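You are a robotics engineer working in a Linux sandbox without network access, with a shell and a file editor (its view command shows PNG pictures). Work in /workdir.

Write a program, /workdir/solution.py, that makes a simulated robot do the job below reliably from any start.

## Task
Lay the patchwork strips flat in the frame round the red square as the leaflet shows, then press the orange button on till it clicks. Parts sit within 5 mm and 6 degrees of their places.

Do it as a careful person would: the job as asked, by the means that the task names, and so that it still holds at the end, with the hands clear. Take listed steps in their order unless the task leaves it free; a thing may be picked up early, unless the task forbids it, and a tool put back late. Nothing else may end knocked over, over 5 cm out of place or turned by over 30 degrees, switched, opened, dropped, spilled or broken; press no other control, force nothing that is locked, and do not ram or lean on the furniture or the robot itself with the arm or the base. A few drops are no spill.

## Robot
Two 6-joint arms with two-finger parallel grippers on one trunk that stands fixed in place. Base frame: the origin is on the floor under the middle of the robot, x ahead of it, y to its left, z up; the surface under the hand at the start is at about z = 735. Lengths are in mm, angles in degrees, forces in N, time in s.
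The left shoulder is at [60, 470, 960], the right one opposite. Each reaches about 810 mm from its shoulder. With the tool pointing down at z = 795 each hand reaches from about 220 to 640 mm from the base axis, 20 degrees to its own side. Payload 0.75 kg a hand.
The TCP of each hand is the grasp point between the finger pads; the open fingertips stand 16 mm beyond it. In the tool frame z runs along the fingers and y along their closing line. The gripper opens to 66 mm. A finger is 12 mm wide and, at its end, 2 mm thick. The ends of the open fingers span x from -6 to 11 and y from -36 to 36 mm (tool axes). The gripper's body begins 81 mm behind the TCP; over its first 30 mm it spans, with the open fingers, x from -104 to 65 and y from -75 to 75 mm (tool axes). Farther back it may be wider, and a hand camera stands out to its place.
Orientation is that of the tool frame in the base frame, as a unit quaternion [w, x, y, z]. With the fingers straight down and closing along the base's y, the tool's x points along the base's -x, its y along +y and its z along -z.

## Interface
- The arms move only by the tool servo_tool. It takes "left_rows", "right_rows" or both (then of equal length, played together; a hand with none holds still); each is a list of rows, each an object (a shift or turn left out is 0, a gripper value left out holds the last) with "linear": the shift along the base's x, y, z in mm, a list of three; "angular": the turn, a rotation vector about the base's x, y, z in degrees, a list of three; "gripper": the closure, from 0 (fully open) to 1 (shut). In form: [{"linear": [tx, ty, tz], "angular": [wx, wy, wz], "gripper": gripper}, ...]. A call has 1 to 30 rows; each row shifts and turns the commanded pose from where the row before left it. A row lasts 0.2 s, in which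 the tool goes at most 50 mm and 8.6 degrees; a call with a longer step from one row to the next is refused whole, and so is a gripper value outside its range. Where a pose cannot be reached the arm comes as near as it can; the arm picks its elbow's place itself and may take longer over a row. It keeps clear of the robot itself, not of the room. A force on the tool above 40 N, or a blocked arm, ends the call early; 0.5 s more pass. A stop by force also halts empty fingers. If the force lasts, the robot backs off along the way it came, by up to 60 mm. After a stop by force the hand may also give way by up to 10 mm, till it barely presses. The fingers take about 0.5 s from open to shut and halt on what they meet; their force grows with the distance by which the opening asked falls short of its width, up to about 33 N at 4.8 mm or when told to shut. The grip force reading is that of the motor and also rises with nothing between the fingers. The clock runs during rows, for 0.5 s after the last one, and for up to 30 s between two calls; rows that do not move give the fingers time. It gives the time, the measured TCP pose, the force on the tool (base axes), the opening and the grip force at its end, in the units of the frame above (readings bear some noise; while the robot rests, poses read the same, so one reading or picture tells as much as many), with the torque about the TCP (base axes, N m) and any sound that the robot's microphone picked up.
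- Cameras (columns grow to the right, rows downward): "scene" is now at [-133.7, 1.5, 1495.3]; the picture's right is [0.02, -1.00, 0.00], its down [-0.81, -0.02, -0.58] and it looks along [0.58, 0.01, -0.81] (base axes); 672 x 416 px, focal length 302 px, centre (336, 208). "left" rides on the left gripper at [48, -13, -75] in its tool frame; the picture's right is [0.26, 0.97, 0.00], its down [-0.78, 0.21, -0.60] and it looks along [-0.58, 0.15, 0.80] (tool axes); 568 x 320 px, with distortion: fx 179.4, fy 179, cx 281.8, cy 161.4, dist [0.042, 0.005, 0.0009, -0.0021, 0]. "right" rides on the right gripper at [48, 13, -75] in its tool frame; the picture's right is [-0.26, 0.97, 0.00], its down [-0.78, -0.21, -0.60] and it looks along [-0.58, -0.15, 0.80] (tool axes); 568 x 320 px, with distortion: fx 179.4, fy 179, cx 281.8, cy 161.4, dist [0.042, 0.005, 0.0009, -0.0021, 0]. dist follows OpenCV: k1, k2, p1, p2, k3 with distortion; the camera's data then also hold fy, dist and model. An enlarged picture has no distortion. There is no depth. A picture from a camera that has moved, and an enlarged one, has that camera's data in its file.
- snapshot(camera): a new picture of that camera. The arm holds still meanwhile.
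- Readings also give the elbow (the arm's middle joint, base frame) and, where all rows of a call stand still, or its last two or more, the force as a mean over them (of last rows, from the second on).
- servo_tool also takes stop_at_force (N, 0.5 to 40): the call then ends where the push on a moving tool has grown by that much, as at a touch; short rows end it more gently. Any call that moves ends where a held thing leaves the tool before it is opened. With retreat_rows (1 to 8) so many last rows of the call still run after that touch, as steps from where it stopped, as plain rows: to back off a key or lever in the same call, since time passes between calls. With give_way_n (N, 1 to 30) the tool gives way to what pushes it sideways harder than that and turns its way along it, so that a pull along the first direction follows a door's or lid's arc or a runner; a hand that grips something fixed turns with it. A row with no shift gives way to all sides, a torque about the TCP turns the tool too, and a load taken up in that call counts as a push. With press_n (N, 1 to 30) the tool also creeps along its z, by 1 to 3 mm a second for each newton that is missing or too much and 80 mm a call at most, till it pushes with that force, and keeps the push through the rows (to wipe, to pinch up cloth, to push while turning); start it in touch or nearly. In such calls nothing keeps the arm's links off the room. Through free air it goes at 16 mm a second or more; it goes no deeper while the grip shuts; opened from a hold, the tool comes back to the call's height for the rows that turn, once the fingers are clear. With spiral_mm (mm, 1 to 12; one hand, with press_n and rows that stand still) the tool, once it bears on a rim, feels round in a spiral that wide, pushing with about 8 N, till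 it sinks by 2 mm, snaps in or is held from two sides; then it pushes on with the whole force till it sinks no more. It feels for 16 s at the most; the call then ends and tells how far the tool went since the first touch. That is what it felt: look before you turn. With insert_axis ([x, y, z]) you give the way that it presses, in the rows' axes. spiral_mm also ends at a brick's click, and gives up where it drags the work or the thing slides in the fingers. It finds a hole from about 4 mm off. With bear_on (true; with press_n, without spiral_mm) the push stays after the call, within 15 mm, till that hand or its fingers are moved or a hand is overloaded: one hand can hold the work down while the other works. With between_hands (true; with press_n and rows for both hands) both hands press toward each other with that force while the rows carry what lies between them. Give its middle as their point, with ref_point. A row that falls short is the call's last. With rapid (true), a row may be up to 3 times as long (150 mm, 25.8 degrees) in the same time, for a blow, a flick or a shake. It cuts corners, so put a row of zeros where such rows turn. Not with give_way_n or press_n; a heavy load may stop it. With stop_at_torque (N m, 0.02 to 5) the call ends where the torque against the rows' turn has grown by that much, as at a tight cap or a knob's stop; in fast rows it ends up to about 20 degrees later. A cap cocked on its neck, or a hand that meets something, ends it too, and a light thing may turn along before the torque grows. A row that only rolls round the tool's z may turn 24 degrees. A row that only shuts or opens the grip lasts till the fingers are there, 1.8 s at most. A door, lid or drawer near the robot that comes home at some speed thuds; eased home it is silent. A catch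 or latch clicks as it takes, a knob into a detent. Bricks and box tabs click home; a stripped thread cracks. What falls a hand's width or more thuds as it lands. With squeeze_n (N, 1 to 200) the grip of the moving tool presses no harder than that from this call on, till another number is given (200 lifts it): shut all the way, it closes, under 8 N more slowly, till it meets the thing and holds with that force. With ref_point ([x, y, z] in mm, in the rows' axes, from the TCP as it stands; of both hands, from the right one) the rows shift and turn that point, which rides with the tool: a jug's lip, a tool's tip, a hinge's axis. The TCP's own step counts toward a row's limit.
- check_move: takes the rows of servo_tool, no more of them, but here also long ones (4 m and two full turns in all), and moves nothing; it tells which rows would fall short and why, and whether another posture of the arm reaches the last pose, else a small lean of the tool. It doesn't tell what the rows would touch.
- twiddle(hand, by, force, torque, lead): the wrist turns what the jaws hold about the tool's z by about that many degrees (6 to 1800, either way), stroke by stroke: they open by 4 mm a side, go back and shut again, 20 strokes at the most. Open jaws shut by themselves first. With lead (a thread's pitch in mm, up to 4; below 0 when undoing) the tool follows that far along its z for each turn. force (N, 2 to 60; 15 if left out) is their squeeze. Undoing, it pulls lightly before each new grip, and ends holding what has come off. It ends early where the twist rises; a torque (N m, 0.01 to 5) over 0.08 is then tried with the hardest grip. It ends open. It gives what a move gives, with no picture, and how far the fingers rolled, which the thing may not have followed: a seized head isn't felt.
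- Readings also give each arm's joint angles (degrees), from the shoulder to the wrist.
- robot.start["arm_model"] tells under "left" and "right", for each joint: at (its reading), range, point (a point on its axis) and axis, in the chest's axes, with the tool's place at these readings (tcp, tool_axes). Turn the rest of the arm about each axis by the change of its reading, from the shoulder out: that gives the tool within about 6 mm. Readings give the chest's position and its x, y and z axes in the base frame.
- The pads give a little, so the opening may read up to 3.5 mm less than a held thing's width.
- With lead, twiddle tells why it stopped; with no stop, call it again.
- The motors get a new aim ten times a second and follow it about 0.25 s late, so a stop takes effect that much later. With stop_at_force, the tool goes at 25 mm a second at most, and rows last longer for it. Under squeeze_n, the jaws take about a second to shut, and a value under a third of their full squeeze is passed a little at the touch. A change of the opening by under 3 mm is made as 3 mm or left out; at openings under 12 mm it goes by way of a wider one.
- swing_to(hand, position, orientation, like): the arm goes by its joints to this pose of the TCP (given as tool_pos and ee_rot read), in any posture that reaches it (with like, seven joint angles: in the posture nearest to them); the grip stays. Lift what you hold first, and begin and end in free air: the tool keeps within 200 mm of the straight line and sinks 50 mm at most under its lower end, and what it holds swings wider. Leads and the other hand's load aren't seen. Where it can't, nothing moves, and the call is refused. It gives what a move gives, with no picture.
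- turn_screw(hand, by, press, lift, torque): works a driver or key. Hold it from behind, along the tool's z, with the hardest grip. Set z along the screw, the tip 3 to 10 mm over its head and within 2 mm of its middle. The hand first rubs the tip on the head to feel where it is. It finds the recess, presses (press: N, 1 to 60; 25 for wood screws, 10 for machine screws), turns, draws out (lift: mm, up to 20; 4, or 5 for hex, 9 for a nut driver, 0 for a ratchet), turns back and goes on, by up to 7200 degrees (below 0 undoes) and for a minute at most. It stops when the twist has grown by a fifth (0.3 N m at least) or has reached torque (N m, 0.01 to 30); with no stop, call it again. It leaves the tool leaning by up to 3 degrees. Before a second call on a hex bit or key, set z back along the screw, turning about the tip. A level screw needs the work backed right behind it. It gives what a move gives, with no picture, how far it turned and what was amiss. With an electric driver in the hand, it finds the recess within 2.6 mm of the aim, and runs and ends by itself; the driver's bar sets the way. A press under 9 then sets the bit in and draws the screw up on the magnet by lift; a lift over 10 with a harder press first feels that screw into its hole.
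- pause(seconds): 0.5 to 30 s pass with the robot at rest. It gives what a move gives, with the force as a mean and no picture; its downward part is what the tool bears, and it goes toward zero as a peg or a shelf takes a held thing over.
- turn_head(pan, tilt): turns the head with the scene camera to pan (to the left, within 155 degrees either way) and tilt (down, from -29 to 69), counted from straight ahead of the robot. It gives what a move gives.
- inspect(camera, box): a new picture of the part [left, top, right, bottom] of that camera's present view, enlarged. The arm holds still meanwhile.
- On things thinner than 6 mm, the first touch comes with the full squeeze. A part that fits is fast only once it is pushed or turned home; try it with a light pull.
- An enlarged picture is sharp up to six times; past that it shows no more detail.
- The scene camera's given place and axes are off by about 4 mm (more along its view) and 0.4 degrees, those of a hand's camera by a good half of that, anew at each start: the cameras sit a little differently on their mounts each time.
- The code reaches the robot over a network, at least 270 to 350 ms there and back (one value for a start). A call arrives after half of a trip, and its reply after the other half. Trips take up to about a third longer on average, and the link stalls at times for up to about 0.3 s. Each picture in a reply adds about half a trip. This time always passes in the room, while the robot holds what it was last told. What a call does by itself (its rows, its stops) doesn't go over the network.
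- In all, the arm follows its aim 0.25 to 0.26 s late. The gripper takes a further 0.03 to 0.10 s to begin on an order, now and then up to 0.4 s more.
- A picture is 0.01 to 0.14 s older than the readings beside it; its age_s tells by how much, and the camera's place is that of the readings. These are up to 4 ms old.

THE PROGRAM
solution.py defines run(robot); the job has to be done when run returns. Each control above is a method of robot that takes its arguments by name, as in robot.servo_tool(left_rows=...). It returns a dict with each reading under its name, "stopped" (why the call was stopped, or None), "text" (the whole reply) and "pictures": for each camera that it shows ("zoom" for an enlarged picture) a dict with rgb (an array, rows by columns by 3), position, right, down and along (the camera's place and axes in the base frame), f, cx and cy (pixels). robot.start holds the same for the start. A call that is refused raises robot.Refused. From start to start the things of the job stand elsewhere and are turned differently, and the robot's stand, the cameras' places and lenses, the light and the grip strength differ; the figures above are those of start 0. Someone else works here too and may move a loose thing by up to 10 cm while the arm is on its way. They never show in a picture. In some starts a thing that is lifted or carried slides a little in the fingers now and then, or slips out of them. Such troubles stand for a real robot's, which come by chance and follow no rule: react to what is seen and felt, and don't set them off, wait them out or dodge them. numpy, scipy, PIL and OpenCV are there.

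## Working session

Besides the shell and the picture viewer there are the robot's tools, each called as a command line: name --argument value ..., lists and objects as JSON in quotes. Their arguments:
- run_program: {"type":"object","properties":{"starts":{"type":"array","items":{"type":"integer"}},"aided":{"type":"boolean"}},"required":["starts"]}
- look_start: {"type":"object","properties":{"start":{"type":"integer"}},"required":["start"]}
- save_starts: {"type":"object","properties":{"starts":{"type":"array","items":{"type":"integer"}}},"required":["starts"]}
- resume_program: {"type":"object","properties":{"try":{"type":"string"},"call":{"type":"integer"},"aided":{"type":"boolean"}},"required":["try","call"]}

Start 0 reads:
clock: 0.0
left_tool_pos: [335.0, 113.3, 989.9]
left_ee_rot: [-0.004, 0.001, 1.0, 0.005]
left_contact_force: [-0.6, 0.5, -0.2]
left_moment: [-0.01, -0.03, 0.02]
left_opening: 65.9
left_gripper_force: 0.2
left_joint angles: [52.4, 19.3, 0.0, 77.2, 0.0, 84.3, 52.2]
left_elbow: [155.1, 346.9, 1222.9]
right_tool_pos: [322.5, -145.8, 1030.5]
right_ee_rot: [-0.004, -0.001, 1.0, -0.005]
right_contact_force: [-0.9, -0.6, 0.3]
right_moment: [-0.01, -0.01, -0.03]
right_opening: 65.9
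right_gripper_force: 0.1
right_joint angles: [51.0, 11.9, 0.0, 80.2, 0.0, 88.7, 50.9]
right_elbow: [135.9, -377.0, 1241.0]
chest position: [-0.1, 0.0, 959.9]
chest axes: [[1.0, 0.0, 0.0], [0.0, 1.0, 0.0], [0.0, 0.0, 1.0]]
head pan, tilt: [1.1, 54.5]
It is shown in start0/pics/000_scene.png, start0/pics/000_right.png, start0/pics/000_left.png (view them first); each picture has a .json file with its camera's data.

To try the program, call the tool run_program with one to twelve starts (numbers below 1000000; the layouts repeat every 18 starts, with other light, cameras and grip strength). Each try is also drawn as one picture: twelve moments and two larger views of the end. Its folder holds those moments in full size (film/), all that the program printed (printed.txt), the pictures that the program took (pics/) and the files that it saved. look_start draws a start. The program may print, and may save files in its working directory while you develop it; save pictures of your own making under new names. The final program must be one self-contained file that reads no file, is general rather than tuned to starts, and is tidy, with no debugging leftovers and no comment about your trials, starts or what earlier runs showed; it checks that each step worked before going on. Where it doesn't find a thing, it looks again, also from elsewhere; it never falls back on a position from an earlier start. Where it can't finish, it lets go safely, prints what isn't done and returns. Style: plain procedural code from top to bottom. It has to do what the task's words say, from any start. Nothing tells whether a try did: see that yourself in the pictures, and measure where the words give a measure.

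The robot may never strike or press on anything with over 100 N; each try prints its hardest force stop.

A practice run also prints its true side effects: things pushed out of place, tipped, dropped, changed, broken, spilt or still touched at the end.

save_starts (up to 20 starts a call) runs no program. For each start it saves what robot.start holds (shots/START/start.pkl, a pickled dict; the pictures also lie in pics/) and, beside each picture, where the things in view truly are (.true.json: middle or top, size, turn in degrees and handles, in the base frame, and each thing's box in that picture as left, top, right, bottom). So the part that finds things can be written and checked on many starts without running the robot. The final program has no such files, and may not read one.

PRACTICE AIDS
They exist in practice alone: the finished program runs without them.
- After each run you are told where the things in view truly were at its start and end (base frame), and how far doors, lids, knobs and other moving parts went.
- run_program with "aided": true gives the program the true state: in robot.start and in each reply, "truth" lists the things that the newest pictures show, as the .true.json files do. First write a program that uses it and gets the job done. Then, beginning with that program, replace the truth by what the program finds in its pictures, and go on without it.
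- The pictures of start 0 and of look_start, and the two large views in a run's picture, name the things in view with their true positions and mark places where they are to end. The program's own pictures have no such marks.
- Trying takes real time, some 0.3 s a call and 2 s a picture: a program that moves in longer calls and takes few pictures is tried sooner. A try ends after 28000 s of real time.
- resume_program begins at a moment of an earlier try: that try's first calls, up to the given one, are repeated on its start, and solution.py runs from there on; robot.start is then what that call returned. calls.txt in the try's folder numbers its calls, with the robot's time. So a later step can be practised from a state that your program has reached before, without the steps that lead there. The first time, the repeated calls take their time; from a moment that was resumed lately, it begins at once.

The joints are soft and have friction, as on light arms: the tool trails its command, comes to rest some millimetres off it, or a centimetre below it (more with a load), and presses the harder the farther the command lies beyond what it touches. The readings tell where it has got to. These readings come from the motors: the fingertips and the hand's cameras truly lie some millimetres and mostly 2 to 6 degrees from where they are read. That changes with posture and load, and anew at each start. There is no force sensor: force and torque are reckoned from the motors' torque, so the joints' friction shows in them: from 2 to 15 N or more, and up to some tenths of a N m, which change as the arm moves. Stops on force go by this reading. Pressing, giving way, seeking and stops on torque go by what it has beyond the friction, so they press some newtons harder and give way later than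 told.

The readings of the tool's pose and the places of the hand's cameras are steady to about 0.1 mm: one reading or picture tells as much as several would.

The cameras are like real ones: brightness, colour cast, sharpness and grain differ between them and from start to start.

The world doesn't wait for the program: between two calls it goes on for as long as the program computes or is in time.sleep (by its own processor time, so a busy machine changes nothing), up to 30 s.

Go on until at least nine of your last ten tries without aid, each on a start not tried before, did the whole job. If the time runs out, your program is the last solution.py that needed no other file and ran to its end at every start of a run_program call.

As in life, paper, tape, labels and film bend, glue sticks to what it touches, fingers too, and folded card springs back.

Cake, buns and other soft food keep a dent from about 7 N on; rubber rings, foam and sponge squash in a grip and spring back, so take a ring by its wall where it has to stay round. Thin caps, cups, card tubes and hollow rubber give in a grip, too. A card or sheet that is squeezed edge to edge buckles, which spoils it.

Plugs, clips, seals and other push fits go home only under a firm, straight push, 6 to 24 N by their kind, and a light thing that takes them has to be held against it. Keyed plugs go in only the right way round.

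```bash
cd /workdir; ls -laR . | head -50; cat start0/pics/*.json; nproc; free -g; python3 -c "import cv2, scipy, numpy; print(cv2.__version__, scipy.__version__, numpy.__version__)"
```

```text
.:
total 16
drwxr-xr-x  4 agent agent 4096 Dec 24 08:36 .
drwxr-xr-x 22 root  root  4096 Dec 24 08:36 ..
drwxr-xr-x  2 agent agent 4096 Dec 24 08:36 pics
drwxr-xr-x  3 agent agent 4096 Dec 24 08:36 start0

./pics:
total 8
drwxr-xr-x 2 agent agent 4096 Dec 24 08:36 .
drwxr-xr-x 4 agent agent 4096 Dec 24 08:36 ..

./start0:
total 12
drwxr-xr-x 3 agent agent 4096 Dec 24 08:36 .
drwxr-xr-x 4 agent agent 4096 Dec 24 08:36 ..
drwxr-xr-x 2 agent agent 4096 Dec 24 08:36 pics

./start0/pics:
total 924
drwxr-xr-x 2 agent agent   4096 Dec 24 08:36 .
drwxr-xr-x 3 agent agent   4096 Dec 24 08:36 ..
-rw-r--r-- 1 agent agent    272 Jan  1  1970 000_left.json
-rw-r--r-- 1 agent agent 290877 Jan  1  1970 000_left.png
-rw-r--r-- 1 agent agent    274 Jan  1  1970 000_right.json
-rw-r--r-- 1 agent agent 250289 Jan  1  1970 000_right.png
-rw-r--r-- 1 agent agent    194 Jan  1  1970 000_scene.json
-rw-r--r-- 1 agent agent 373314 Jan  1  1970 000_scene.png
{"position": [288.6, 100.3, 1065.6], "right": [-0.2551, 0.9668, 0.0136], "down": [0.7806, 0.1977, 0.5929], "along": [0.5706, 0.1618, -0.8051], "f": 179.4, "cx": 281.8, "cy": 161.4, "fy": 179.0, "dist": [0.042, 0.005, 0.0009, -0.0021, 0], "model": "radial", "age_s": 0.044}{"position": [275.5, -132.9, 1105.6], "right": [0.254, 0.9672, -0.0112], "down": [0.7808, -0.1983, 0.5925], "along": [0.5707, -0.1592, -0.8055], "f": 179.4, "cx": 281.8, "cy": 161.4, "fy": 179.0, "dist": [0.042, 0.005, 0.0009, -0.0021, 0], "model": "radial", "age_s": 0.022}{"position": [-133.7, 1.5, 1495.3], "right": [0.0195, -0.9998, 0.0], "down": [-0.8139, -0.0158, -0.5808], "along":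 [0.5807, 0.0113, -0.814], "f": 302.5, "cx": 336.0, "cy": 208.0, "age_s": 0.022}2
               total        used        free      shared  buff/cache   available
Mem:               3           0           3           0           0           3
Swap:              0           0           0
4.12.0 1.16.1 2.3.5
```

View /workdir/start0/pics/000_scene.png

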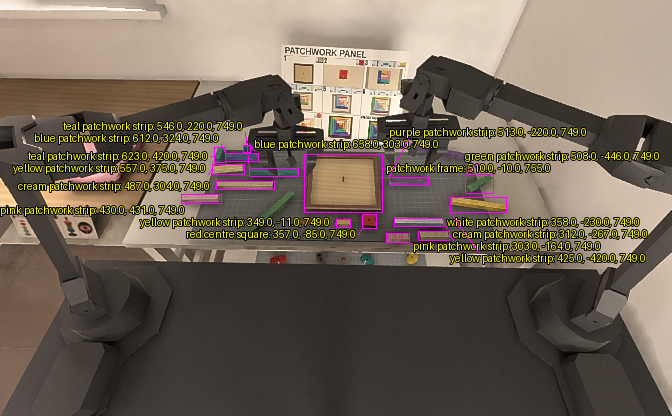

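View /workdir/start0/pics/000_right.png

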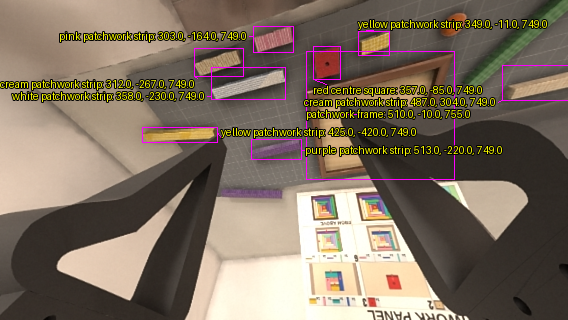

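View /workdir/start0/pics/000_left.png

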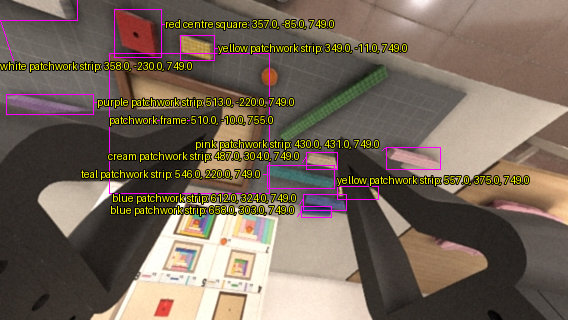

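save_starts --starts '[0,1,2,3,4,5,6,7,8,9,10,11,12,13,14,15,16,17]'

```text
shots/0: start.pkl, pics/000_scene.true.json, pics/000_right.true.json, pics/000_left.true.json
shots/1: start.pkl, pics/000_scene.true.json, pics/000_right.true.json, pics/000_left.true.json
shots/2: start.pkl, pics/000_scene.true.json, pics/000_right.true.json, pics/000_left.true.json
shots/3: start.pkl, pics/000_scene.true.json, pics/000_right.true.json, pics/000_left.true.json
shots/4: start.pkl, pics/000_scene.true.json, pics/000_right.true.json, pics/000_left.true.json
shots/5: start.pkl, pics/000_scene.true.json, pics/000_right.true.json, pics/000_left.true.json
shots/6: start.pkl, pics/000_scene.true.json, pics/000_right.true.json, pics/000_left.true.json
shots/7: start.pkl, pics/000_scene.true.json, pics/000_right.true.json, pics/000_left.true.json
shots/8: start.pkl, pics/000_scene.true.json, pics/000_right.true.json, pics/000_left.true.json
shots/9: start.pkl, pics/000_scene.true.json, pics/000_right.true.json, pics/000_left.true.json
shots/10: start.pkl, pics/000_scene.true.json, pics/000_right.true.json, pics/000_left.true.json
shots/11: start.pkl, pics/000_scene.true.json, pics/000_right.true.json, pics/000_left.true.json
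shots/12: start.pkl, pics/000_scene.true.json, pics/000_right.true.json, pics/000_left.true.json
shots/13: start.pkl, pics/000_scene.true.json, pics/000_right.true.json, pics/000_left.true.json
shots/14: start.pkl, pics/000_scene.true.json, pics/000_right.true.json, pics/000_left.true.json
shots/15: start.pkl, pics/000_scene.true.json, pics/000_right.true.json, pics/000_left.true.json
shots/16: start.pkl, pics/000_scene.true.json, pics/000_right.true.json, pics/000_left.true.json
shots/17: start.pkl, pics/000_scene.true.json, pics/000_right.true.json, pics/000_left.true.json
```

look_start --start 1

```text
clock: 0.0
left_tool_pos: [367.2, 200.4, 981.7]
left_ee_rot: [-0.004, 0.0, 1.0, 0.004]
left_contact_force: [-0.1, -0.1, -0.1]
left_moment: [-0.01, -0.01, 0.02]
left_opening: 66.0
left_gripper_force: 0.1
left_joint angles: [41.4, 11.3, 0.0, 90.4, -0.1, 79.0, 41.3]
left_elbow: [148.1, 393.1, 1243.1]
right_tool_pos: [365.8, -202.4, 1011.4]
right_ee_rot: [-0.003, -0.001, 1.0, -0.004]
right_contact_force: [-1.1, 0.7, 0.6]
right_moment: [-0.01, 0.02, 0.01]
right_opening: 66.0
right_gripper_force: 0.1
right_joint angles: [41.2, 10.0, 0.0, 86.6, 0.0, 84.1, 41.1]
right_elbow: [143.2, -397.0, 1245.0]
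chest position: [0.1, -0.2, 960.0]
chest axes: [[1.0, 0.0, 0.0], [0.0, 1.0, 0.0], [0.0, 0.0, 1.0]]
head pan, tilt: [-7.0, 47.5]
pictures: runs/002_start1/pics/000_scene.png, runs/002_start1/pics/000_right.png, runs/002_start1/pics/000_left.png
```

```bash
cd /workdir; ls shots/0 shots/0/pics; cat shots/0/pics/000_scene.true.json; echo; python3 -c "
import pickle
s=pickle.load(open('shots/0/start.pkl','rb'))
for k,v in s.items():
    if k!='pictures': print(k,repr(v))
for k,v in s['pictures'].items(): print(k,{a:(b if a!='rgb' else b.shape) for a,b in v.items()})
"
```

```text
shots/0:
pics
start.pkl

shots/0/pics:
000_left.json
000_left.png
000_left.true.json
000_right.json
000_right.png
000_right.true.json
000_scene.json
000_scene.png
000_scene.true.json
{"time_s": 0.0, "things": [{"name": "patchwork frame", "centre": [510.0, -10.0, 755.0], "size": [232.0, 232.0, 29.0], "yaw": -90.0, "tilt": 0, "foot_top_z": [741.0, 770.0], "box": [304, 154, 382, 212]}, {"name": "red centre square", "centre": [357.0, -85.0, 749.0], "size": [40.0, 40.0, 16.0], "yaw": 89.0, "tilt": 0, "foot_top_z": [741.0, 757.0], "box": [362, 214, 376, 228]}, {"name": "yellow patchwork strip", "centre": [349.0, -11.0, 749.0], "size": [40.0, 20.0, 16.0], "yaw": -87.0, "tilt": 0, "foot_top_z": [741.0, 757.0], "box": [336, 219, 350, 227]}, {"name": "pink patchwork strip", "centre": [303.0, -164.0, 749.0], "size": [60.0, 20.0, 16.0], "yaw": 90.0, "tilt": 0, "foot_top_z": [741.0, 757.0], "box": [386, 233, 409, 242]}, {"name": "teal patchwork strip", "centre": [623.0, 420.0, 749.0], "size": [60.0, 20.0, 16.0], "yaw": -1.0, "tilt": 0, "foot_top_z": [741.0, 757.0], "box": [214, 147, 225, 162]}, {"name": "blue patchwork strip", "centre": [658.0, 303.0, 749.0], "size": [80.0, 20.0, 16.0], "yaw": 104.0, "tilt": 19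, "foot_top_z": [735.0, 762.0], "box": [243, 145, 250, 152]}, {"name": "cream patchwork strip", "centre": [312.0, -267.0, 749.0], "size": [80.0, 20.0, 16.0], "yaw": -88.0, "tilt": 0, "foot_top_z": [741.0, 757.0], "box": [418, 231, 449, 240]}, {"name": "yellow patchwork strip", "centre": [557.0, 375.0, 749.0], "size": [100.0, 20.0, 16.0], "yaw": 99.0, "tilt": 0, "foot_top_z": [741.0, 757.0], "box": [212, 164, 244, 174]}, {"name": "green patchwork strip", "centre": [508.0, -446.0, 749.0], "size": [100.0, 20.0, 16.0], "yaw": 122.0, "tilt": 0, "foot_top_z": [741.0, 757.0], "box": [465, 174, 493, 193]}, {"name": "purple patchwork strip", "centre": [513.0, -220.0, 749.0], "size": [120.0, 20.0, 16.0], "yaw": -88.0, "tilt": 0, "foot_top_z": [741.0, 757.0], "box": [389, 177, 428, 185]}, {"name": "pink patchwork strip", "centre": [430.0, 431.0, 749.0], "size": [120.0, 20.0, 16.0], "yaw": -93.0, "tilt": 6, "foot_top_z": [735.0, 763.0], "box": [181, 194, 221, 203]}, {"name": "white patchwork strip", "centre": [358.0, -230.0, 749.0], "size": [140.0, 20.0, 16.0], "yaw": -90.0, "tilt": 0, "foot_top_z": [741.0, 757.0], "box": [394, 218, 443, 226]}, {"name": "blue patchwork strip", "centre": [612.0, 324.0, 749.0], "size": [140.0, 20.0, 16.0], "yaw": -90.0, "tilt": 0, "foot_top_z": [741.0, 757.0], "box": [225, 153, 258, 161]}, {"name": "teal patchwork strip", "centre": [546.0, 220.0, 749.0], "size": [160.0, 20.0, 16.0], "yaw": -90.0, "tilt": 0, "foot_top_z": [741.0, 757.0], "box": [249, 168, 298, 176]}, {"name": "yellow patchwork strip", "centre": [425.0, -420.0, 749.0], "size": [160.0, 20.0, 16.0], "yaw": 80.0, "tilt": 0, "foot_top_z": [741.0, 757.0], "box": [450, 197, 506, 212]}, {"name": "cream patchwork strip", "centre": [487.0, 304.0, 749.0], "size": [180.0, 20.0, 16.0], "yaw": -89.0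, "tilt": 0, "foot_top_z": [741.0, 757.0], "box": [216, 181, 274, 189]}]}
stopped None
text 'clock: 0.0\nleft_tool_pos: [335.0, 113.3, 989.9]\nleft_ee_rot: [-0.004, 0.001, 1.0, 0.005]\nleft_contact_force: [-0.6, 0.5, -0.2]\nleft_moment: [-0.01, -0.03, 0.02]\nleft_opening: 65.9\nleft_gripper_force: 0.2\nleft_joint angles: [52.4, 19.3, 0.0, 77.2, 0.0, 84.3, 52.2]\nleft_elbow: [155.1, 346.9, 1222.9]\nright_tool_pos: [322.5, -145.8, 1030.5]\nright_ee_rot: [-0.004, -0.001, 1.0, -0.005]\nright_contact_force: [-0.9, -0.6, 0.3]\nright_moment: [-0.01, -0.01, -0.03]\nright_opening: 65.9\nright_gripper_force: 0.1\nright_joint angles: [51.0, 11.9, 0.0, 80.2, 0.0, 88.7, 50.9]\nright_elbow: [135.9, -377.0, 1241.0]\nchest position: [-0.1, 0.0, 959.9]\nchest axes: [[1.0, 0.0, 0.0], [0.0, 1.0, 0.0], [0.0, 0.0, 1.0]]\nhead pan, tilt: [1.1, 54.5]'
clock 0.0
left_tool_pos [335.0, 113.3, 989.9]
left_ee_rot [-0.004, 0.001, 1.0, 0.005]
left_contact_force [-0.6, 0.5, -0.2]
left_moment [-0.01, -0.03, 0.02]
left_opening 65.9
left_gripper_force 0.2
left_joint angles [52.4, 19.3, 0.0, 77.2, 0.0, 84.3, 52.2]
left_elbow [155.1, 346.9, 1222.9]
right_tool_pos [322.5, -145.8, 1030.5]
right_ee_rot [-0.004, -0.001, 1.0, -0.005]
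right_contact_force [-0.9, -0.6, 0.3]
right_moment [-0.01, -0.01, -0.03]
right_opening 65.9
right_gripper_force 0.1
right_joint angles [51.0, 11.9, 0.0, 80.2, 0.0, 88.7, 50.9]
right_elbow [135.9, -377.0, 1241.0]
chest position [-0.1, 0.0, 959.9]
chest axes [[1.0, 0.0, 0.0], [0.0, 1.0, 0.0], [0.0, 0.0, 1.0]]
head pan, tilt [1.1, 54.5]
arm_model {'left': {'at': [52.36, 19.3, 0.0, 77.19, 0.04, 84.33, 52.25], 'range': [[-175.0, 175.0], [-104.0, 70.0], [0.0, 0.0], [2.0, 178.0], [-175.0, 175.0], [-105.0, 126.0], [-175.0, 175.0]], 'point': [[60.0, 470.0, -48.0], [60.0, 470.0, 0.0], [60.0, 470.0, 0.0], [154.9, 347.0, 263.4], [276.2, 189.6, 240.8], [336.9, 110.9, 229.5], [335.9, 112.1, 124.8]], 'axis': [[0.0, 0.0, -1.0], [0.7919, 0.6107, 0.0], [0.0, 0.0, 0.0], [0.7919, 0.6107, 0.0], [-0.6067, 0.7868, 0.1132], [0.7919, 0.6107, -0.0006], [0.0093, -0.011, 0.9999]], 'slides': [False, False, False, False, False, False, False], 'tcp': [335.1, 113.1, 29.8], 'tool_axes': [[-1.0, 0.0011, 0.0085], [0.0012, 0.9999, 0.011], [-0.0085, 0.011, -0.9999]]}, 'right': {'at': [50.98, 11.88, 0.0, 80.23, 0.04, 88.68, 50.86], 'range': [[-175.0, 175.0], [-104.0, 70.0], [0.0, 0.0], [2.0, 178.0], [-175.0, 175.0], [-105.0, 126.0], [-175.0, 175.0]], 'point': [[60.0, -470.0, -48.1], [60.0, -470.0, 0.0], [60.0, -470.0, 0.0], [135.6, -376.7, 281.3], [261.4, -221.4, 274.0], [324.3, -143.8, 270.3], [323.3, -144.9, 165.5]], 'axis': [[0.0, 0.0, 1.0], [-0.777, 0.6295, 0.0], [0.0, 0.0, 0.0], [-0.777, 0.6295, 0.0], [0.6291, 0.7764, -0.0368], [-0.7769, 0.6296, 0.0007], [-0.0093, -0.0102, -0.9999]], 'slides': [False, False, False, False, False, False, False], 'tcp': [322.5, -145.8, 70.5], 'tool_axes': [[-1.0, -0.0013, 0.0085], [-0.0014, 0.9999, -0.0102], [-0.0085, -0.0102, -0.9999]]}}
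scene {'position': array([-133.7,    1.5, 1495.3]), 'right': array([ 0.0195, -0.9998,  0.    ]), 'down': array([-0.8139, -0.0158, -0.5808]), 'along': array([ 0.5807,  0.0113, -0.814 ]), 'f': 302.5, 'cx': 336.0, 'cy': 208.0, 'age_s': 0.022, 'rgb': (416, 672, 3)}
right {'position': array([ 275.5, -132.9, 1105.6]), 'right': array([ 0.254 ,  0.9672, -0.0112]), 'down': array([ 0.7808, -0.1983,  0.5925]), 'along': array([ 0.5707, -0.1592, -0.8055]), 'f': 179.4, 'cx': 281.8, 'cy': 161.4, 'fy': 179.0, 'dist': array([ 0.042 ,  0.005 ,  0.0009, -0.0021,  0.    ]), 'model': 'radial', 'age_s': 0.022, 'rgb': (320, 568, 3)}
left {'position': array([ 288.6,  100.3, 1065.6]), 'right': array([-0.2551,  0.9668,  0.0136]), 'down': array([0.7806, 0.1977, 0.5929]), 'along': array([ 0.5706,  0.1618, -0.8051]), 'f': 179.4, 'cx': 281.8, 'cy': 161.4, 'fy': 179.0, 'dist': array([ 0.042 ,  0.005 ,  0.0009, -0.0021,  0.    ]), 'model': 'radial', 'age_s': 0.044, 'rgb': (320, 568, 3)}
```

View /workdir/runs/002_start1/pics/000_scene.png

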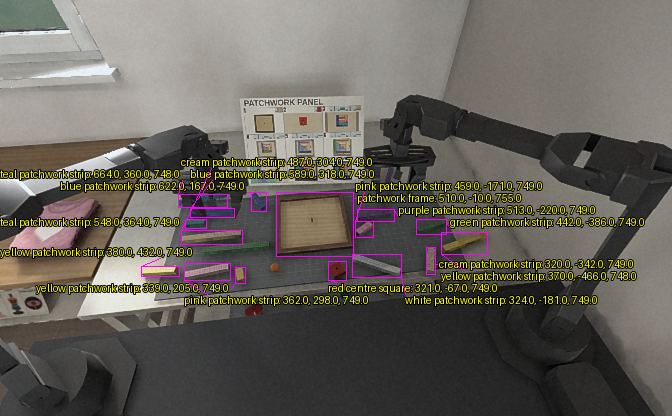

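```bash
cd /workdir; cat > tab.py <<'E'
import json,glob,sys
for s in range(18):
    T={}
    for c in ['scene','left','right']:
        for t in json.load(open(f'shots/{s}/pics/000_{c}.true.json'))['things']:
            T[(t['name'],tuple(t['size']))]=t
    print('start',s,len(T))
    for k,t in sorted(T.items(),key=lambda kv:(kv[0][1],kv[0][0])):
        print('   ',t['name'].replace(' patchwork strip',''),t['size'][0],t['centre'],t['yaw'],t['tilt'] or '',[ (a,b) for a,b in t.items() if a not in('name','size','centre','yaw','tilt','box','foot_top_z')] or '')
E
python3 tab.py | head -150
cat > solution.py <<'E'
import pickle
def run(robot):
    print(robot.start.get('truth'))
    r=robot.servo_tool(left_rows=[{"linear":[-10,40,10]}]*6,right_rows=[{"linear":[-10,-40,10]}]*6)
    print(r['text'])
    r=robot.turn_head(pan=0,tilt=45)
    print(r['text'])
    r=robot.snapshot(camera='scene')
    print(r['text'])
    for box in ([270,80,410,180],[270,90,340,135],[290,190,390,270],[150,170,330,300],[350,170,530,300]):
        r=robot.inspect(camera='scene',box=box)
        print(r['text'], {k:(v if k!='rgb' else v.shape) for k,v in r['pictures']['zoom'].items()})
    print(r.get('truth'))
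E
```

```text
start 0 16
    yellow 40.0 [349.0, -11.0, 749.0] -87.0  
    red centre square 40.0 [357.0, -85.0, 749.0] 89.0  
    pink 60.0 [303.0, -164.0, 749.0] 90.0  
    teal 60.0 [623.0, 420.0, 749.0] -1.0  
    blue 80.0 [658.0, 303.0, 749.0] 104.0 19 
    cream 80.0 [312.0, -267.0, 749.0] -88.0  
    green 100.0 [508.0, -446.0, 749.0] 122.0  
    yellow 100.0 [557.0, 375.0, 749.0] 99.0  
    pink 120.0 [430.0, 431.0, 749.0] -93.0 6 
    purple 120.0 [513.0, -220.0, 749.0] -88.0  
    blue 140.0 [612.0, 324.0, 749.0] -90.0  
    white 140.0 [358.0, -230.0, 749.0] -90.0  
    teal 160.0 [546.0, 220.0, 749.0] -90.0  
    yellow 160.0 [425.0, -420.0, 749.0] 80.0  
    cream 180.0 [487.0, 304.0, 749.0] -89.0  
    patchwork frame 232.0 [510.0, -10.0, 755.0] -90.0  
start 1 16
    yellow 40.0 [339.0, 205.0, 749.0] 16.0  
    red centre square 40.0 [321.0, -67.0, 749.0] -159.0  
    pink 60.0 [459.0, -171.0, 749.0] 125.0  
    teal 60.0 [548.0, 364.0, 749.0] -92.0  
    blue 80.0 [622.0, 167.0, 749.0] -153.0  
    cream 80.0 [320.0, -342.0, 749.0] 159.0  
    green 100.0 [442.0, -386.0, 749.0] 104.0  
    yellow 100.0 [380.0, 432.0, 749.0] -97.0 7 
    pink 120.0 [362.0, 298.0, 749.0] 97.0  
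    purple 120.0 [513.0, -220.0, 749.0] -88.0  
    blue 140.0 [589.0, 318.0, 749.0] -94.0  
    white 140.0 [324.0, -181.0, 749.0] 61.0  
    teal 160.0 [664.0, 360.0, 748.0] 104.0 10 
    yellow 160.0 [370.0, -466.0, 748.0] 106.0 4 
    cream 180.0 [487.0, 304.0, 749.0] -89.0  
    patchwork frame 232.0 [510.0, -10.0, 755.0] -90.0  
start 2 16
    yellow 40.0 [303.0, -6.0, 749.0] -168.0  
    red centre square 40.0 [343.0, -70.0, 749.0] -78.0  
    pink 60.0 [308.0, -146.0, 749.0] -118.0  
    teal 60.0 [548.0, 364.0, 749.0] -92.0  
    blue 80.0 [623.0, 157.0, 749.0] 54.0  
    cream 80.0 [337.0, -414.0, 749.0] -82.0  
    green 100.0 [518.0, -364.0, 749.0] -93.0  
    yellow 100.0 [377.0, 413.0, 749.0] -137.0  
    pink 120.0 [325.0, 165.0, 749.0] -86.0  
    purple 120.0 [513.0, -220.0, 749.0] -88.0  
    blue 140.0 [638.0, 341.0, 749.0] -113.0  
    white 140.0 [358.0, -275.0, 749.0] -74.0  
    teal 160.0 [546.0, 220.0, 749.0] -90.0  
    yellow 160.0 [434.0, -334.0, 749.0] -89.0  
    cream 180.0 [487.0, 304.0, 749.0] -89.0  
    patchwork frame 232.0 [510.0, -10.0, 755.0] -90.0  
start 3 16
    yellow 40.0 [420.0, 203.0, 749.0] 0.0  
    red centre square 40.0 [343.0, -70.0, 749.0] -78.0  
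    pink 60.0 [501.0, -317.0, 749.0] 164.0  
    teal 60.0 [301.0, 387.0, 749.0] -104.0  
    blue 80.0 [620.0, 155.0, 749.0] -135.0  
    cream 80.0 [337.0, -471.0, 747.0] 63.0 6 
    green 100.0 [397.0, -412.0, 749.0] 93.0  
    yellow 100.0 [440.0, 440.0, 748.0] -102.0 6 
    pink 120.0 [344.0, 149.0, 749.0] 102.0  
    purple 120.0 [495.0, -203.0, 749.0] -93.0  
    blue 140.0 [612.0, 324.0, 749.0] -90.0  
    white 140.0 [341.0, -206.0, 749.0] -58.0  
    teal 160.0 [546.0, 220.0, 749.0] -90.0  
    yellow 160.0 [359.0, -322.0, 749.0] -180.0  
    cream 180.0 [487.0, 304.0, 749.0] -89.0  
    patchwork frame 232.0 [510.0, -10.0, 755.0] -90.0  
start 4 16
    yellow 40.0 [342.0, 115.0, 749.0] -7.0  
    red centre square 40.0 [309.0, -59.0, 749.0] -18.0  
    pink 60.0 [382.0, -196.0, 749.0] -67.0  
    teal 60.0 [441.0, 434.0, 748.0] 102.0 11 
    blue 80.0 [608.0, 180.0, 749.0] -88.0  
    cream 80.0 [353.0, -431.0, 749.0] -115.0  
    green 100.0 [518.0, -364.0, 749.0] -93.0  
    yellow 100.0 [346.0, 401.0, 749.0] -144.0  
    pink 120.0 [352.0, 200.0, 749.0] -90.0  
    purple 120.0 [513.0, -220.0, 749.0] -88.0  
    blue 140.0 [612.0, 324.0, 749.0] -90.0  
    white 140.0 [311.0, -195.0, 749.0] 107.0  
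    teal 160.0 [550.0, 244.0, 749.0] 77.0  
    yellow 160.0 [434.0, -334.0, 749.0] -89.0  
    cream 180.0 [538.0, 446.0, 748.0] 86.0 3 
    patchwork frame 232.0 [510.0, -10.0, 755.0] -90.0  
start 5 16
    yellow 40.0 [286.0, -11.0, 749.0] -130.0  
    red centre square 40.0 [295.0, -114.0, 749.0] -77.0  
    pink 60.0 [358.0, -212.0, 749.0] 156.0  
    teal 60.0 [506.0, 347.0, 749.0] 177.0  
    blue 80.0 [557.0, 139.0, 749.0] -87.0  
    cream 80.0 [327.0, -375.0, 749.0] 125.0  
    green 100.0 [351.0, -512.0, 746.0] 171.0 22 
    yellow 100.0 [304.0, 355.0, 749.0] -155.0  
    pink 120.0 [300.0, 156.0, 749.0] -89.0  
    purple 120.0 [466.0, -262.0, 749.0] -87.0  
    blue 140.0 [559.0, 283.0, 749.0] -89.0  
    white 140.0 [280.0, -221.0, 749.0] -70.0  
    teal 160.0 [494.0, 178.0, 749.0] -89.0  
    yellow 160.0 [420.0, -372.0, 749.0] 85.0  
    cream 180.0 [417.0, 369.0, 749.0] 98.0  
    patchwork frame 232.0 [461.0, -52.0, 755.0] -89.0  
start 6 16
    yellow 40.0 [323.0, 206.0, 749.0] -103.0  
    red centre square 40.0 [348.0, -139.0, 749.0] -104.0  
    pink 60.0 [429.0, -210.0, 749.0] -50.0  
    teal 60.0 [547.0, 365.0, 749.0] -158.0  
    blue 80.0 [625.0, 156.0, 749.0] 168.0  
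    cream 80.0 [318.0, -431.0, 749.0] -24.0  
    green 100.0 [508.0, -464.0, 749.0] 143.0  
    yellow 100.0 [398.0, 349.0, 749.0] 13.0  
    pink 120.0 [478.0, 303.0, 749.0] 92.0  
    purple 120.0 [480.0, -262.0, 749.0] -93.0  
    blue 140.0 [647.0, 287.0, 749.0] -157.0  
    white 140.0 [364.0, -265.0, 749.0] -90.0  
    teal 160.0 [554.0, 184.0, 749.0] -90.0  
    yellow 160.0 [440.0, -369.0, 749.0] -90.0  
    cream 180.0 [372.0, 488.0, 743.0] -139.0  
    patchwork frame 232.0 [517.0, -46.0, 755.0] -90.0  
start 7 16
    yellow 40.0 [351.0, -13.0, 749.0] -25.0  
    red centre square 40.0 [346.0, -97.0, 749.0] 176.0  
    pink 60.0 [472.0, -383.0, 749.0] 49.0  
    teal 60.0 [469.0, 392.0, 749.0] 84.0  
    blue 80.0 [612.0, 203.0, 749.0] -3.0  
    cream 80.0 [508.0, -466.0, 747.0] 59.0 7 
    green 100.0 [586.0, -386.0, 749.0] -174.0  
    yellow 100.0 [326.0, 400.0, 749.0] -48.0  
    pink 120.0 [344.0, 145.0, 749.0] 94.0  
    purple 120.0 [520.0, -275.0, 749.0] 75.0  
    blue 140.0 [678.0, 353.0, 745.0] -95.0 90 
    white 140.0 [326.0, -206.0, 749.0] 96.0  
    teal 160.0 [546.0, 220.0, 749.0] -90.0  
    yellow 160.0 [378.0, -219.0, 749.0] -93.0  
    cream 180.0 [492.0, 254.0, 749.0] 101.0  
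    patchwork frame 232.0 [510.0, -10.0, 755.0] -90.0  
start 8 16
    yellow 40.0 [481.0, 150.0, 749.0] -93.0  
    red centre square 40.0 [349.0, -39.0, 749.0] -84.0  
    pink 60.0 [299.0, -207.0, 749.0] 105.0  
    teal 60.0 [443.0, 416.0, 749.0] -110.0  
    blue 80.0 [609.0, 171.0, 749.0] -87.0  
    cream 80.0 [387.0, -445.0, 749.0] -77.0  
    green 100.0 [571.0, -446.0, 749.0] -69.0  
    yellow 100.0 [349.0, 431.0, 748.0] 95.0 6 
    pink 120.0 [336.0, 149.0, 749.0] -106.0  
    purple 120.0 [487.0, -203.0, 749.0] 43.0  
    blue 140.0 [610.0, 345.0, 749.0] 67.0  
    white 140.0 [361.0, -241.0, 749.0] -89.0  
    teal 160.0 [547.0, 211.0, 749.0] -90.0  
```

run_program --starts '[0]' --aided true

```text
start 0: the program ran to its end; ended at 6 s after 8 calls; force stops 0; side effects: none; picture: runs/003_start0/film.png
truly, at the start (base frame, mm): patchwork frame middle [510.0, -10.0, 755.0], turned -90.0 degrees; red centre square middle [357.0, -85.0, 749.0], turned 89.0 degrees; yellow patchwork strip middle [349.0, -11.0, 749.0], turned -87.0 degrees; pink patchwork strip middle [303.0, -164.0, 749.0], turned 90.0 degrees; teal patchwork strip middle [623.0, 420.0, 749.0], turned -1.0 degrees; blue patchwork strip middle [658.0, 303.0, 749.0], turned 104.0 degrees; cream patchwork strip middle [312.0, -267.0, 749.0], turned -88.0 degrees; yellow patchwork strip middle [557.0, 375.0, 749.0], turned 99.0 degrees; green patchwork strip middle [508.0, -446.0, 749.0], turned 122.0 degrees; purple patchwork strip middle [513.0, -220.0, 749.0], turned -88.0 degrees; pink patchwork strip middle [430.0, 431.0, 749.0], turned -93.0 degrees; white patchwork strip middle [358.0, -230.0, 749.0], turned -90.0 degrees; blue patchwork strip middle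 [612.0, 324.0, 749.0], turned -90.0 degrees; teal patchwork strip middle [546.0, 220.0, 749.0], turned -90.0 degrees; yellow patchwork strip middle [425.0, -420.0, 749.0], turned 80.0 degrees; cream patchwork strip middle [487.0, 304.0, 749.0], turned -89.0 degrees
truly, at the end (base frame, mm): patchwork frame middle [510.0, -10.0, 755.0], turned -90.0 degrees; red centre square middle [357.0, -85.0, 749.0], turned 89.0 degrees; yellow patchwork strip middle [349.0, -11.0, 749.0], turned -87.0 degrees; pink patchwork strip middle [303.0, -164.0, 749.0], turned 90.0 degrees; teal patchwork strip middle [623.0, 420.0, 749.0], turned -1.0 degrees; blue patchwork strip middle [658.0, 303.0, 749.0], turned 104.0 degrees; cream patchwork strip middle [312.0, -267.0, 749.0], turned -88.0 degrees; yellow patchwork strip middle [557.0, 375.0, 749.0], turned 99.0 degrees; green patchwork strip middle [508.0, -446.0, 749.0], turned 122.0 degrees; purple patchwork strip middle [513.0, -220.0, 749.0], turned -88.0 degrees; pink patchwork strip middle [430.0, 431.0, 749.0], turned -93.0 degrees; white patchwork strip middle [358.0, -230.0, 749.0], turned -90.0 degrees; blue patchwork strip middle [612.0, 324.0, 749.0], turned -90.0 degrees; teal patchwork strip middle [546.0, 220.0, 749.0], turned -90.0 degrees; yellow patchwork strip middle [425.0, -420.0, 749.0], turned 80.0 degrees; cream patchwork strip middle [487.0, 304.0, 749.0], turned -89.0 degrees
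7066]), 'f': 968.1, 'cx': 3.2, 'cy': 121.6, 'age_s': 0.048, 'rgb': (416, 672, 3)}
[{'name': 'patchwork frame', 'centre': [510.0, -10.0, 755.0], 'size': [232.0, 232.0, 29.0], 'yaw': -90.0, 'tilt': 0, 'foot_top_z': [741.0, 770.0]}, {'name': 'red centre square', 'centre': [357.0, -85.0, 749.0], 'size': [40.0, 40.0, 16.0], 'yaw': 89.0, 'tilt': 0, 'foot_top_z': [741.0, 757.0]}, {'name': 'yellow patchwork strip', 'centre': [349.0, -11.0, 749.0], 'size': [40.0, 20.0, 16.0], 'yaw': -87.0, 'tilt': 0, 'foot_top_z': [741.0, 757.0]}, {'name': 'pink patchwork strip', 'centre': [303.0, -164.0, 749.0], 'size': [60.0, 20.0, 16.0], 'yaw': 90.0, 'tilt': 0, 'foot_top_z': [741.0, 757.0]}, {'name': 'teal patchwork strip', 'centre': [623.0, 420.0, 749.0], 'size': [60.0, 20.0, 16.0], 'yaw': -1.0, 'tilt': 0, 'foot_top_z': [741.0, 757.0]}, {'name': 'blue patchwork strip', 'centre': [658.0, 303.0, 749.0], 'size': [80.0, 20.0, 16.0], 'yaw': 104.0, 'tilt': 19, 'foot_top_z': [735.0, 762.0]}, {'name': 'cream patchwork strip', 'centre': [312.0, -267.0, 749.0], 'size': [80.0, 20.0, 16.0], 'yaw': -88.0, 'tilt': 0, 'foot_top_z': [741.0, 757.0]}, {'name': 'yellow patchwork strip', 'centre': [557.0, 375.0, 749.0], 'size': [100.0, 20.0, 16.0], 'yaw': 99.0, 'tilt': 0, 'foot_top_z': [741.0, 757.0]}, {'name': 'green patchwork strip', 'centre': [508.0, -446.0, 749.0], 'size': [100.0, 20.0, 16.0], 'yaw': 122.0, 'tilt': 0, 'foot_top_z': [741.0, 757.0]}, {'name': 'purple patchwork strip', 'centre': [513.0, -220.0, 749.0], 'size': [120.0, 20.0, 16.0], 'yaw': -88.0, 'tilt': 0, 'foot_top_z': [741.0, 757.0]}, {'name': 'pink patchwork strip', 'centre': [430.0, 431.0, 749.0], 'size': [120.0, 20.0, 16.0], 'yaw': -93.0, 'tilt': 6, 'foot_top_z': [735.0, 763.0]}, {'name': 'white patchwork strip', 'centre': [358.0, -230.0, 749.0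], 'size': [140.0, 20.0, 16.0], 'yaw': -90.0, 'tilt': 0, 'foot_top_z': [741.0, 757.0]}, {'name': 'blue patchwork strip', 'centre': [612.0, 324.0, 749.0], 'size': [140.0, 20.0, 16.0], 'yaw': -90.0, 'tilt': 0, 'foot_top_z': [741.0, 757.0]}, {'name': 'teal patchwork strip', 'centre': [546.0, 220.0, 749.0], 'size': [160.0, 20.0, 16.0], 'yaw': -90.0, 'tilt': 0, 'foot_top_z': [741.0, 757.0]}, {'name': 'yellow patchwork strip', 'centre': [425.0, -420.0, 749.0], 'size': [160.0, 20.0, 16.0], 'yaw': 80.0, 'tilt': 0, 'foot_top_z': [741.0, 757.0]}, {'name': 'cream patchwork strip', 'centre': [487.0, 304.0, 749.0], 'size': [180.0, 20.0, 16.0], 'yaw': -89.0, 'tilt': 0, 'foot_top_z': [741.0, 757.0]}]
```

```bash
cd /workdir; ls -R runs/003_start0; cut -c1-600 runs/003_start0/printed.txt | head -80; cat runs/003_start0/calls.txt | cut -c1-300; python3 tab.py | tail -n +151 | grep -E "start|frame|[0-9] [0-9]+ $"
```

```text
runs/003_start0:
calls.txt
film
film.png
pics
printed.txt
solution.py

runs/003_start0/film:
00_0s.png
01_0s.png
02_0s.png
03_4s.png
04_4s.png
05_4s.png
06_4s.png
07_4s.png
08_4s.png
09_6s.png
10_6s.png
11_6s.png

runs/003_start0/pics:
000_left.json
000_left.png
000_right.json
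000_right.png
000_scene.json
000_scene.png
003_scene.json
003_scene.png
004_zoom.json
004_zoom.png
005_zoom.json
005_zoom.png
006_zoom.json
006_zoom.png
007_zoom.json
007_zoom.png
008_zoom.json
008_zoom.png
[{'name': 'patchwork frame', 'centre': [510.0, -10.0, 755.0], 'size': [232.0, 232.0, 29.0], 'yaw': -90.0, 'tilt': 0, 'foot_top_z': [741.0, 770.0]}, {'name': 'red centre square', 'centre': [357.0, -85.0, 749.0], 'size': [40.0, 40.0, 16.0], 'yaw': 89.0, 'tilt': 0, 'foot_top_z': [741.0, 757.0]}, {'name': 'yellow patchwork strip', 'centre': [349.0, -11.0, 749.0], 'size': [40.0, 20.0, 16.0], 'yaw': -87.0, 'tilt': 0, 'foot_top_z': [741.0, 757.0]}, {'name': 'pink patchwork strip', 'centre': [303.0, -164.0, 749.0], 'size': [60.0, 20.0, 16.0], 'yaw': 90.0, 'tilt': 0, 'foot_top_z': [741.0, 757.0]}, {'na
clock: 1.9
left_tool_pos: [276.1, 349.7, 1053.1]
left_ee_rot: [-0.002, 0.001, 1.0, 0.002]
left_contact_force: [6.0, -3.8, 3.6]
left_moment: [-0.06, -0.18, 0.02]
left_opening: 65.9
left_gripper_force: 0.1
left_joint angles: [29.2, -20.9, 0.0, 112.6, 0.0, 88.7, 29.0]
left_elbow: [15.0, 495.0, 1261.1]
right_tool_pos: [268.3, -379.0, 1096.2]
right_ee_rot: [-0.002, -0.002, 1.0, 0.002]
right_contact_force: [6.4, 2.5, 3.7]
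right_moment: [0.13, -0.19, 0.0]
right_opening: 65.9
right_gripper_force: 0.1
right_joint angles: [23.4, -24.4, 0.0, 107.1, 0.3, 97.5, 23.2]
right_elbow: [-4.1, -498.2, 1258.0]
left joints allow a turn about the tool's z of: [200.0, -140.0]
right joints allow a turn about the tool's z of: [150.0, -190.0]
chest position: [-0.1, 0.0, 959.9]
chest axes: [[1.0, 0.0, 0.0], [0.0, 1.0, 0.0], [0.0, 0.0, 1.0]]
head pan, tilt: [1.1, 54.5]
clock: 3.3
left_tool_pos: [275.5, 350.9, 1052.9]
left_ee_rot: [-0.003, 0.0, 1.0, 0.002]
left_contact_force: [6.1, -4.5, 1.5]
left_moment: [-0.01, -0.18, 0.03]
left_opening: 65.9
left_gripper_force: 0.1
left_joint angles: [28.9, -21.1, 0.0, 112.7, 0.0, 88.7, 28.9]
left_elbow: [14.1, 495.0, 1261.0]
right_tool_pos: [267.4, -380.8, 1095.8]
right_ee_rot: [-0.002, -0.001, 1.0, 0.001]
right_contact_force: [6.2, 3.2, 3.4]
right_moment: [0.07, -0.17, -0.04]
right_opening: 65.9
right_gripper_force: 0.1
right_joint angles: [23.1, -24.6, 0.0, 107.3, 0.3, 97.6, 23.0]
right_elbow: [-5.0, -498.0, 1258.0]
chest position: [-0.1, 0.0, 959.9]
chest axes: [[1.0, 0.0, 0.0], [0.0, 1.0, 0.0], [0.0, 0.0, 1.0]]
head pan, tilt: [0.1, 45.0]
taken
4.16 times; it has an f, cx and cy of its own {'position': array([-1.2480e+02,  2.0000e-01,  1.5083e+03]), 'right': array([ 0.0017, -1.    ,  0.    ]), 'down': array([-0.7066, -0.0012, -0.7076]), 'along': array([ 0.7076,  0.0012, -0.7066]), 'f': 1258.5, 'cx': 319.4, 'cy': 532.5, 'age_s': 0.046, 'rgb': (416, 672, 3)}
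9.24 times; it has an f, cx and cy of its own {'position': array([-1.2480e+02,  2.0000e-01,  1.5083e+03]), 'right': array([ 0.0017, -1.    ,  0.    ]), 'down': array([-0.7066, -0.0012, -0.7076]), 'along': array([ 0.7076,  0.0012, -0.7066]), 'f': 2796.6, 'cx': 622.6, 'cy': 1090.8, 'age_s': 0.049, 'rgb': (416, 672, 3)}
5.20 times; it has an f, cx and cy of its own {'position': array([-1.2480e+02,  2.0000e-01,  1.5083e+03]), 'right': array([ 0.0017, -1.    ,  0.    ]), 'down': array([-0.7066, -0.0012, -0.7076]), 'along': array([ 0.7076,  0.0012, -0.7066]), 'f': 1573.1, 'cx': 315.2, 'cy': 93.6, 'age_s': 0.042, 'rgb': (416, 672, 3)}
3.20 times; it has an f, cx and cy of its own {'position': array([-1.2480e+02,  2.0000e-01,  1.5083e+03]), 'right': array([ 0.0017, -1.    ,  0.    ]), 'down': array([-0.7066, -0.0012, -0.7076]), 'along': array([ 0.7076,  0.0012, -0.7066]), 'f': 968.1, 'cx': 643.2, 'cy': 121.6, 'age_s': 0.045, 'rgb': (416, 672, 3)}
3.20 times; it has an f, cx and cy of its own {'position': array([-1.2480e+02,  2.0000e-01,  1.5083e+03]), 'right': array([ 0.0017, -1.    ,  0.    ]), 'down': array([-0.7066, -0.0012, -0.7076]), 'along': array([ 0.7076,  0.0012, -0.7066]), 'f': 968.1, 'cx': 3.2, 'cy': 121.6, 'age_s': 0.048, 'rgb': (416, 672, 3)}
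[{'name': 'patchwork frame', 'centre': [510.0, -10.0, 755.0], 'size': [232.0, 232.0, 29.0], 'yaw': -90.0, 'tilt': 0, 'foot_top_z': [741.0, 770.0]}, {'name': 'red centre square', 'centre': [357.0, -85.0, 749.0], 'size': [40.0, 40.0, 16.0], 'yaw': 89.0, 'tilt': 0, 'foot_top_z': [741.0, 757.0]}, {'name': 'yellow patchwork strip', 'centre': [349.0, -11.0, 749.0], 'size': [40.0, 20.0, 16.0], 'yaw': -87.0, 'tilt': 0, 'foot_top_z': [741.0, 757.0]}, {'name': 'pink patchwork strip', 'centre': [303.0, -164.0, 749.0], 'size': [60.0, 20.0, 16.0], 'yaw': 90.0, 'tilt': 0, 'foot_top_z': [741.0, 757.0]}, {'na
1 1.9 s servo_tool
2 3.3 s turn_head
3 3.6 s snapshot
4 4.1 s inspect
5 4.5 s inspect
6 5.0 s inspect
7 5.5 s inspect
8 5.9 s inspect
    patchwork frame 232.0 [512.0, -20.0, 755.0] -90.0  
start 9 16
    green 100.0 [592.0, -459.0, 748.0] 21.0 10 
    blue 140.0 [712.0, 349.0, 748.0] -179.0 5 
    patchwork frame 232.0 [560.0, -10.0, 755.0] -90.0  
start 10 16
    blue 80.0 [660.0, 206.0, 748.0] -171.0 7 
    green 100.0 [467.0, -507.0, 745.0] 175.0 90 
    blue 140.0 [661.0, 272.0, 748.0] -9.0 4 
    patchwork frame 232.0 [507.0, -49.0, 755.0] -90.0  
start 11 16
    patchwork frame 232.0 [565.0, -120.0, 755.0] -89.0  
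start 12 16
    teal 60.0 [538.0, 435.0, 748.0] -159.0 17 
    patchwork frame 232.0 [510.0, -10.0, 755.0] -90.0  
start 13 16
    patchwork frame 232.0 [515.0, -21.0, 755.0] -90.0  
start 14 16
    green 100.0 [353.0, -462.0, 747.0] 27.0 8 
    yellow 100.0 [445.0, 438.0, 748.0] -81.0 6 
    patchwork frame 232.0 [510.0, -10.0, 755.0] -90.0  
start 15 16
    patchwork frame 232.0 [510.0, -10.0, 755.0] -90.0  
start 16 16
    green 100.0 [456.0, -464.0, 747.0] -34.0 7 
    patchwork frame 232.0 [510.0, -10.0, 755.0] -90.0  
start 17 16
    pink 60.0 [280.0, -148.0, 745.0] -89.0 90 
    patchwork frame 232.0 [510.0, -10.0, 755.0] -90.0  
```

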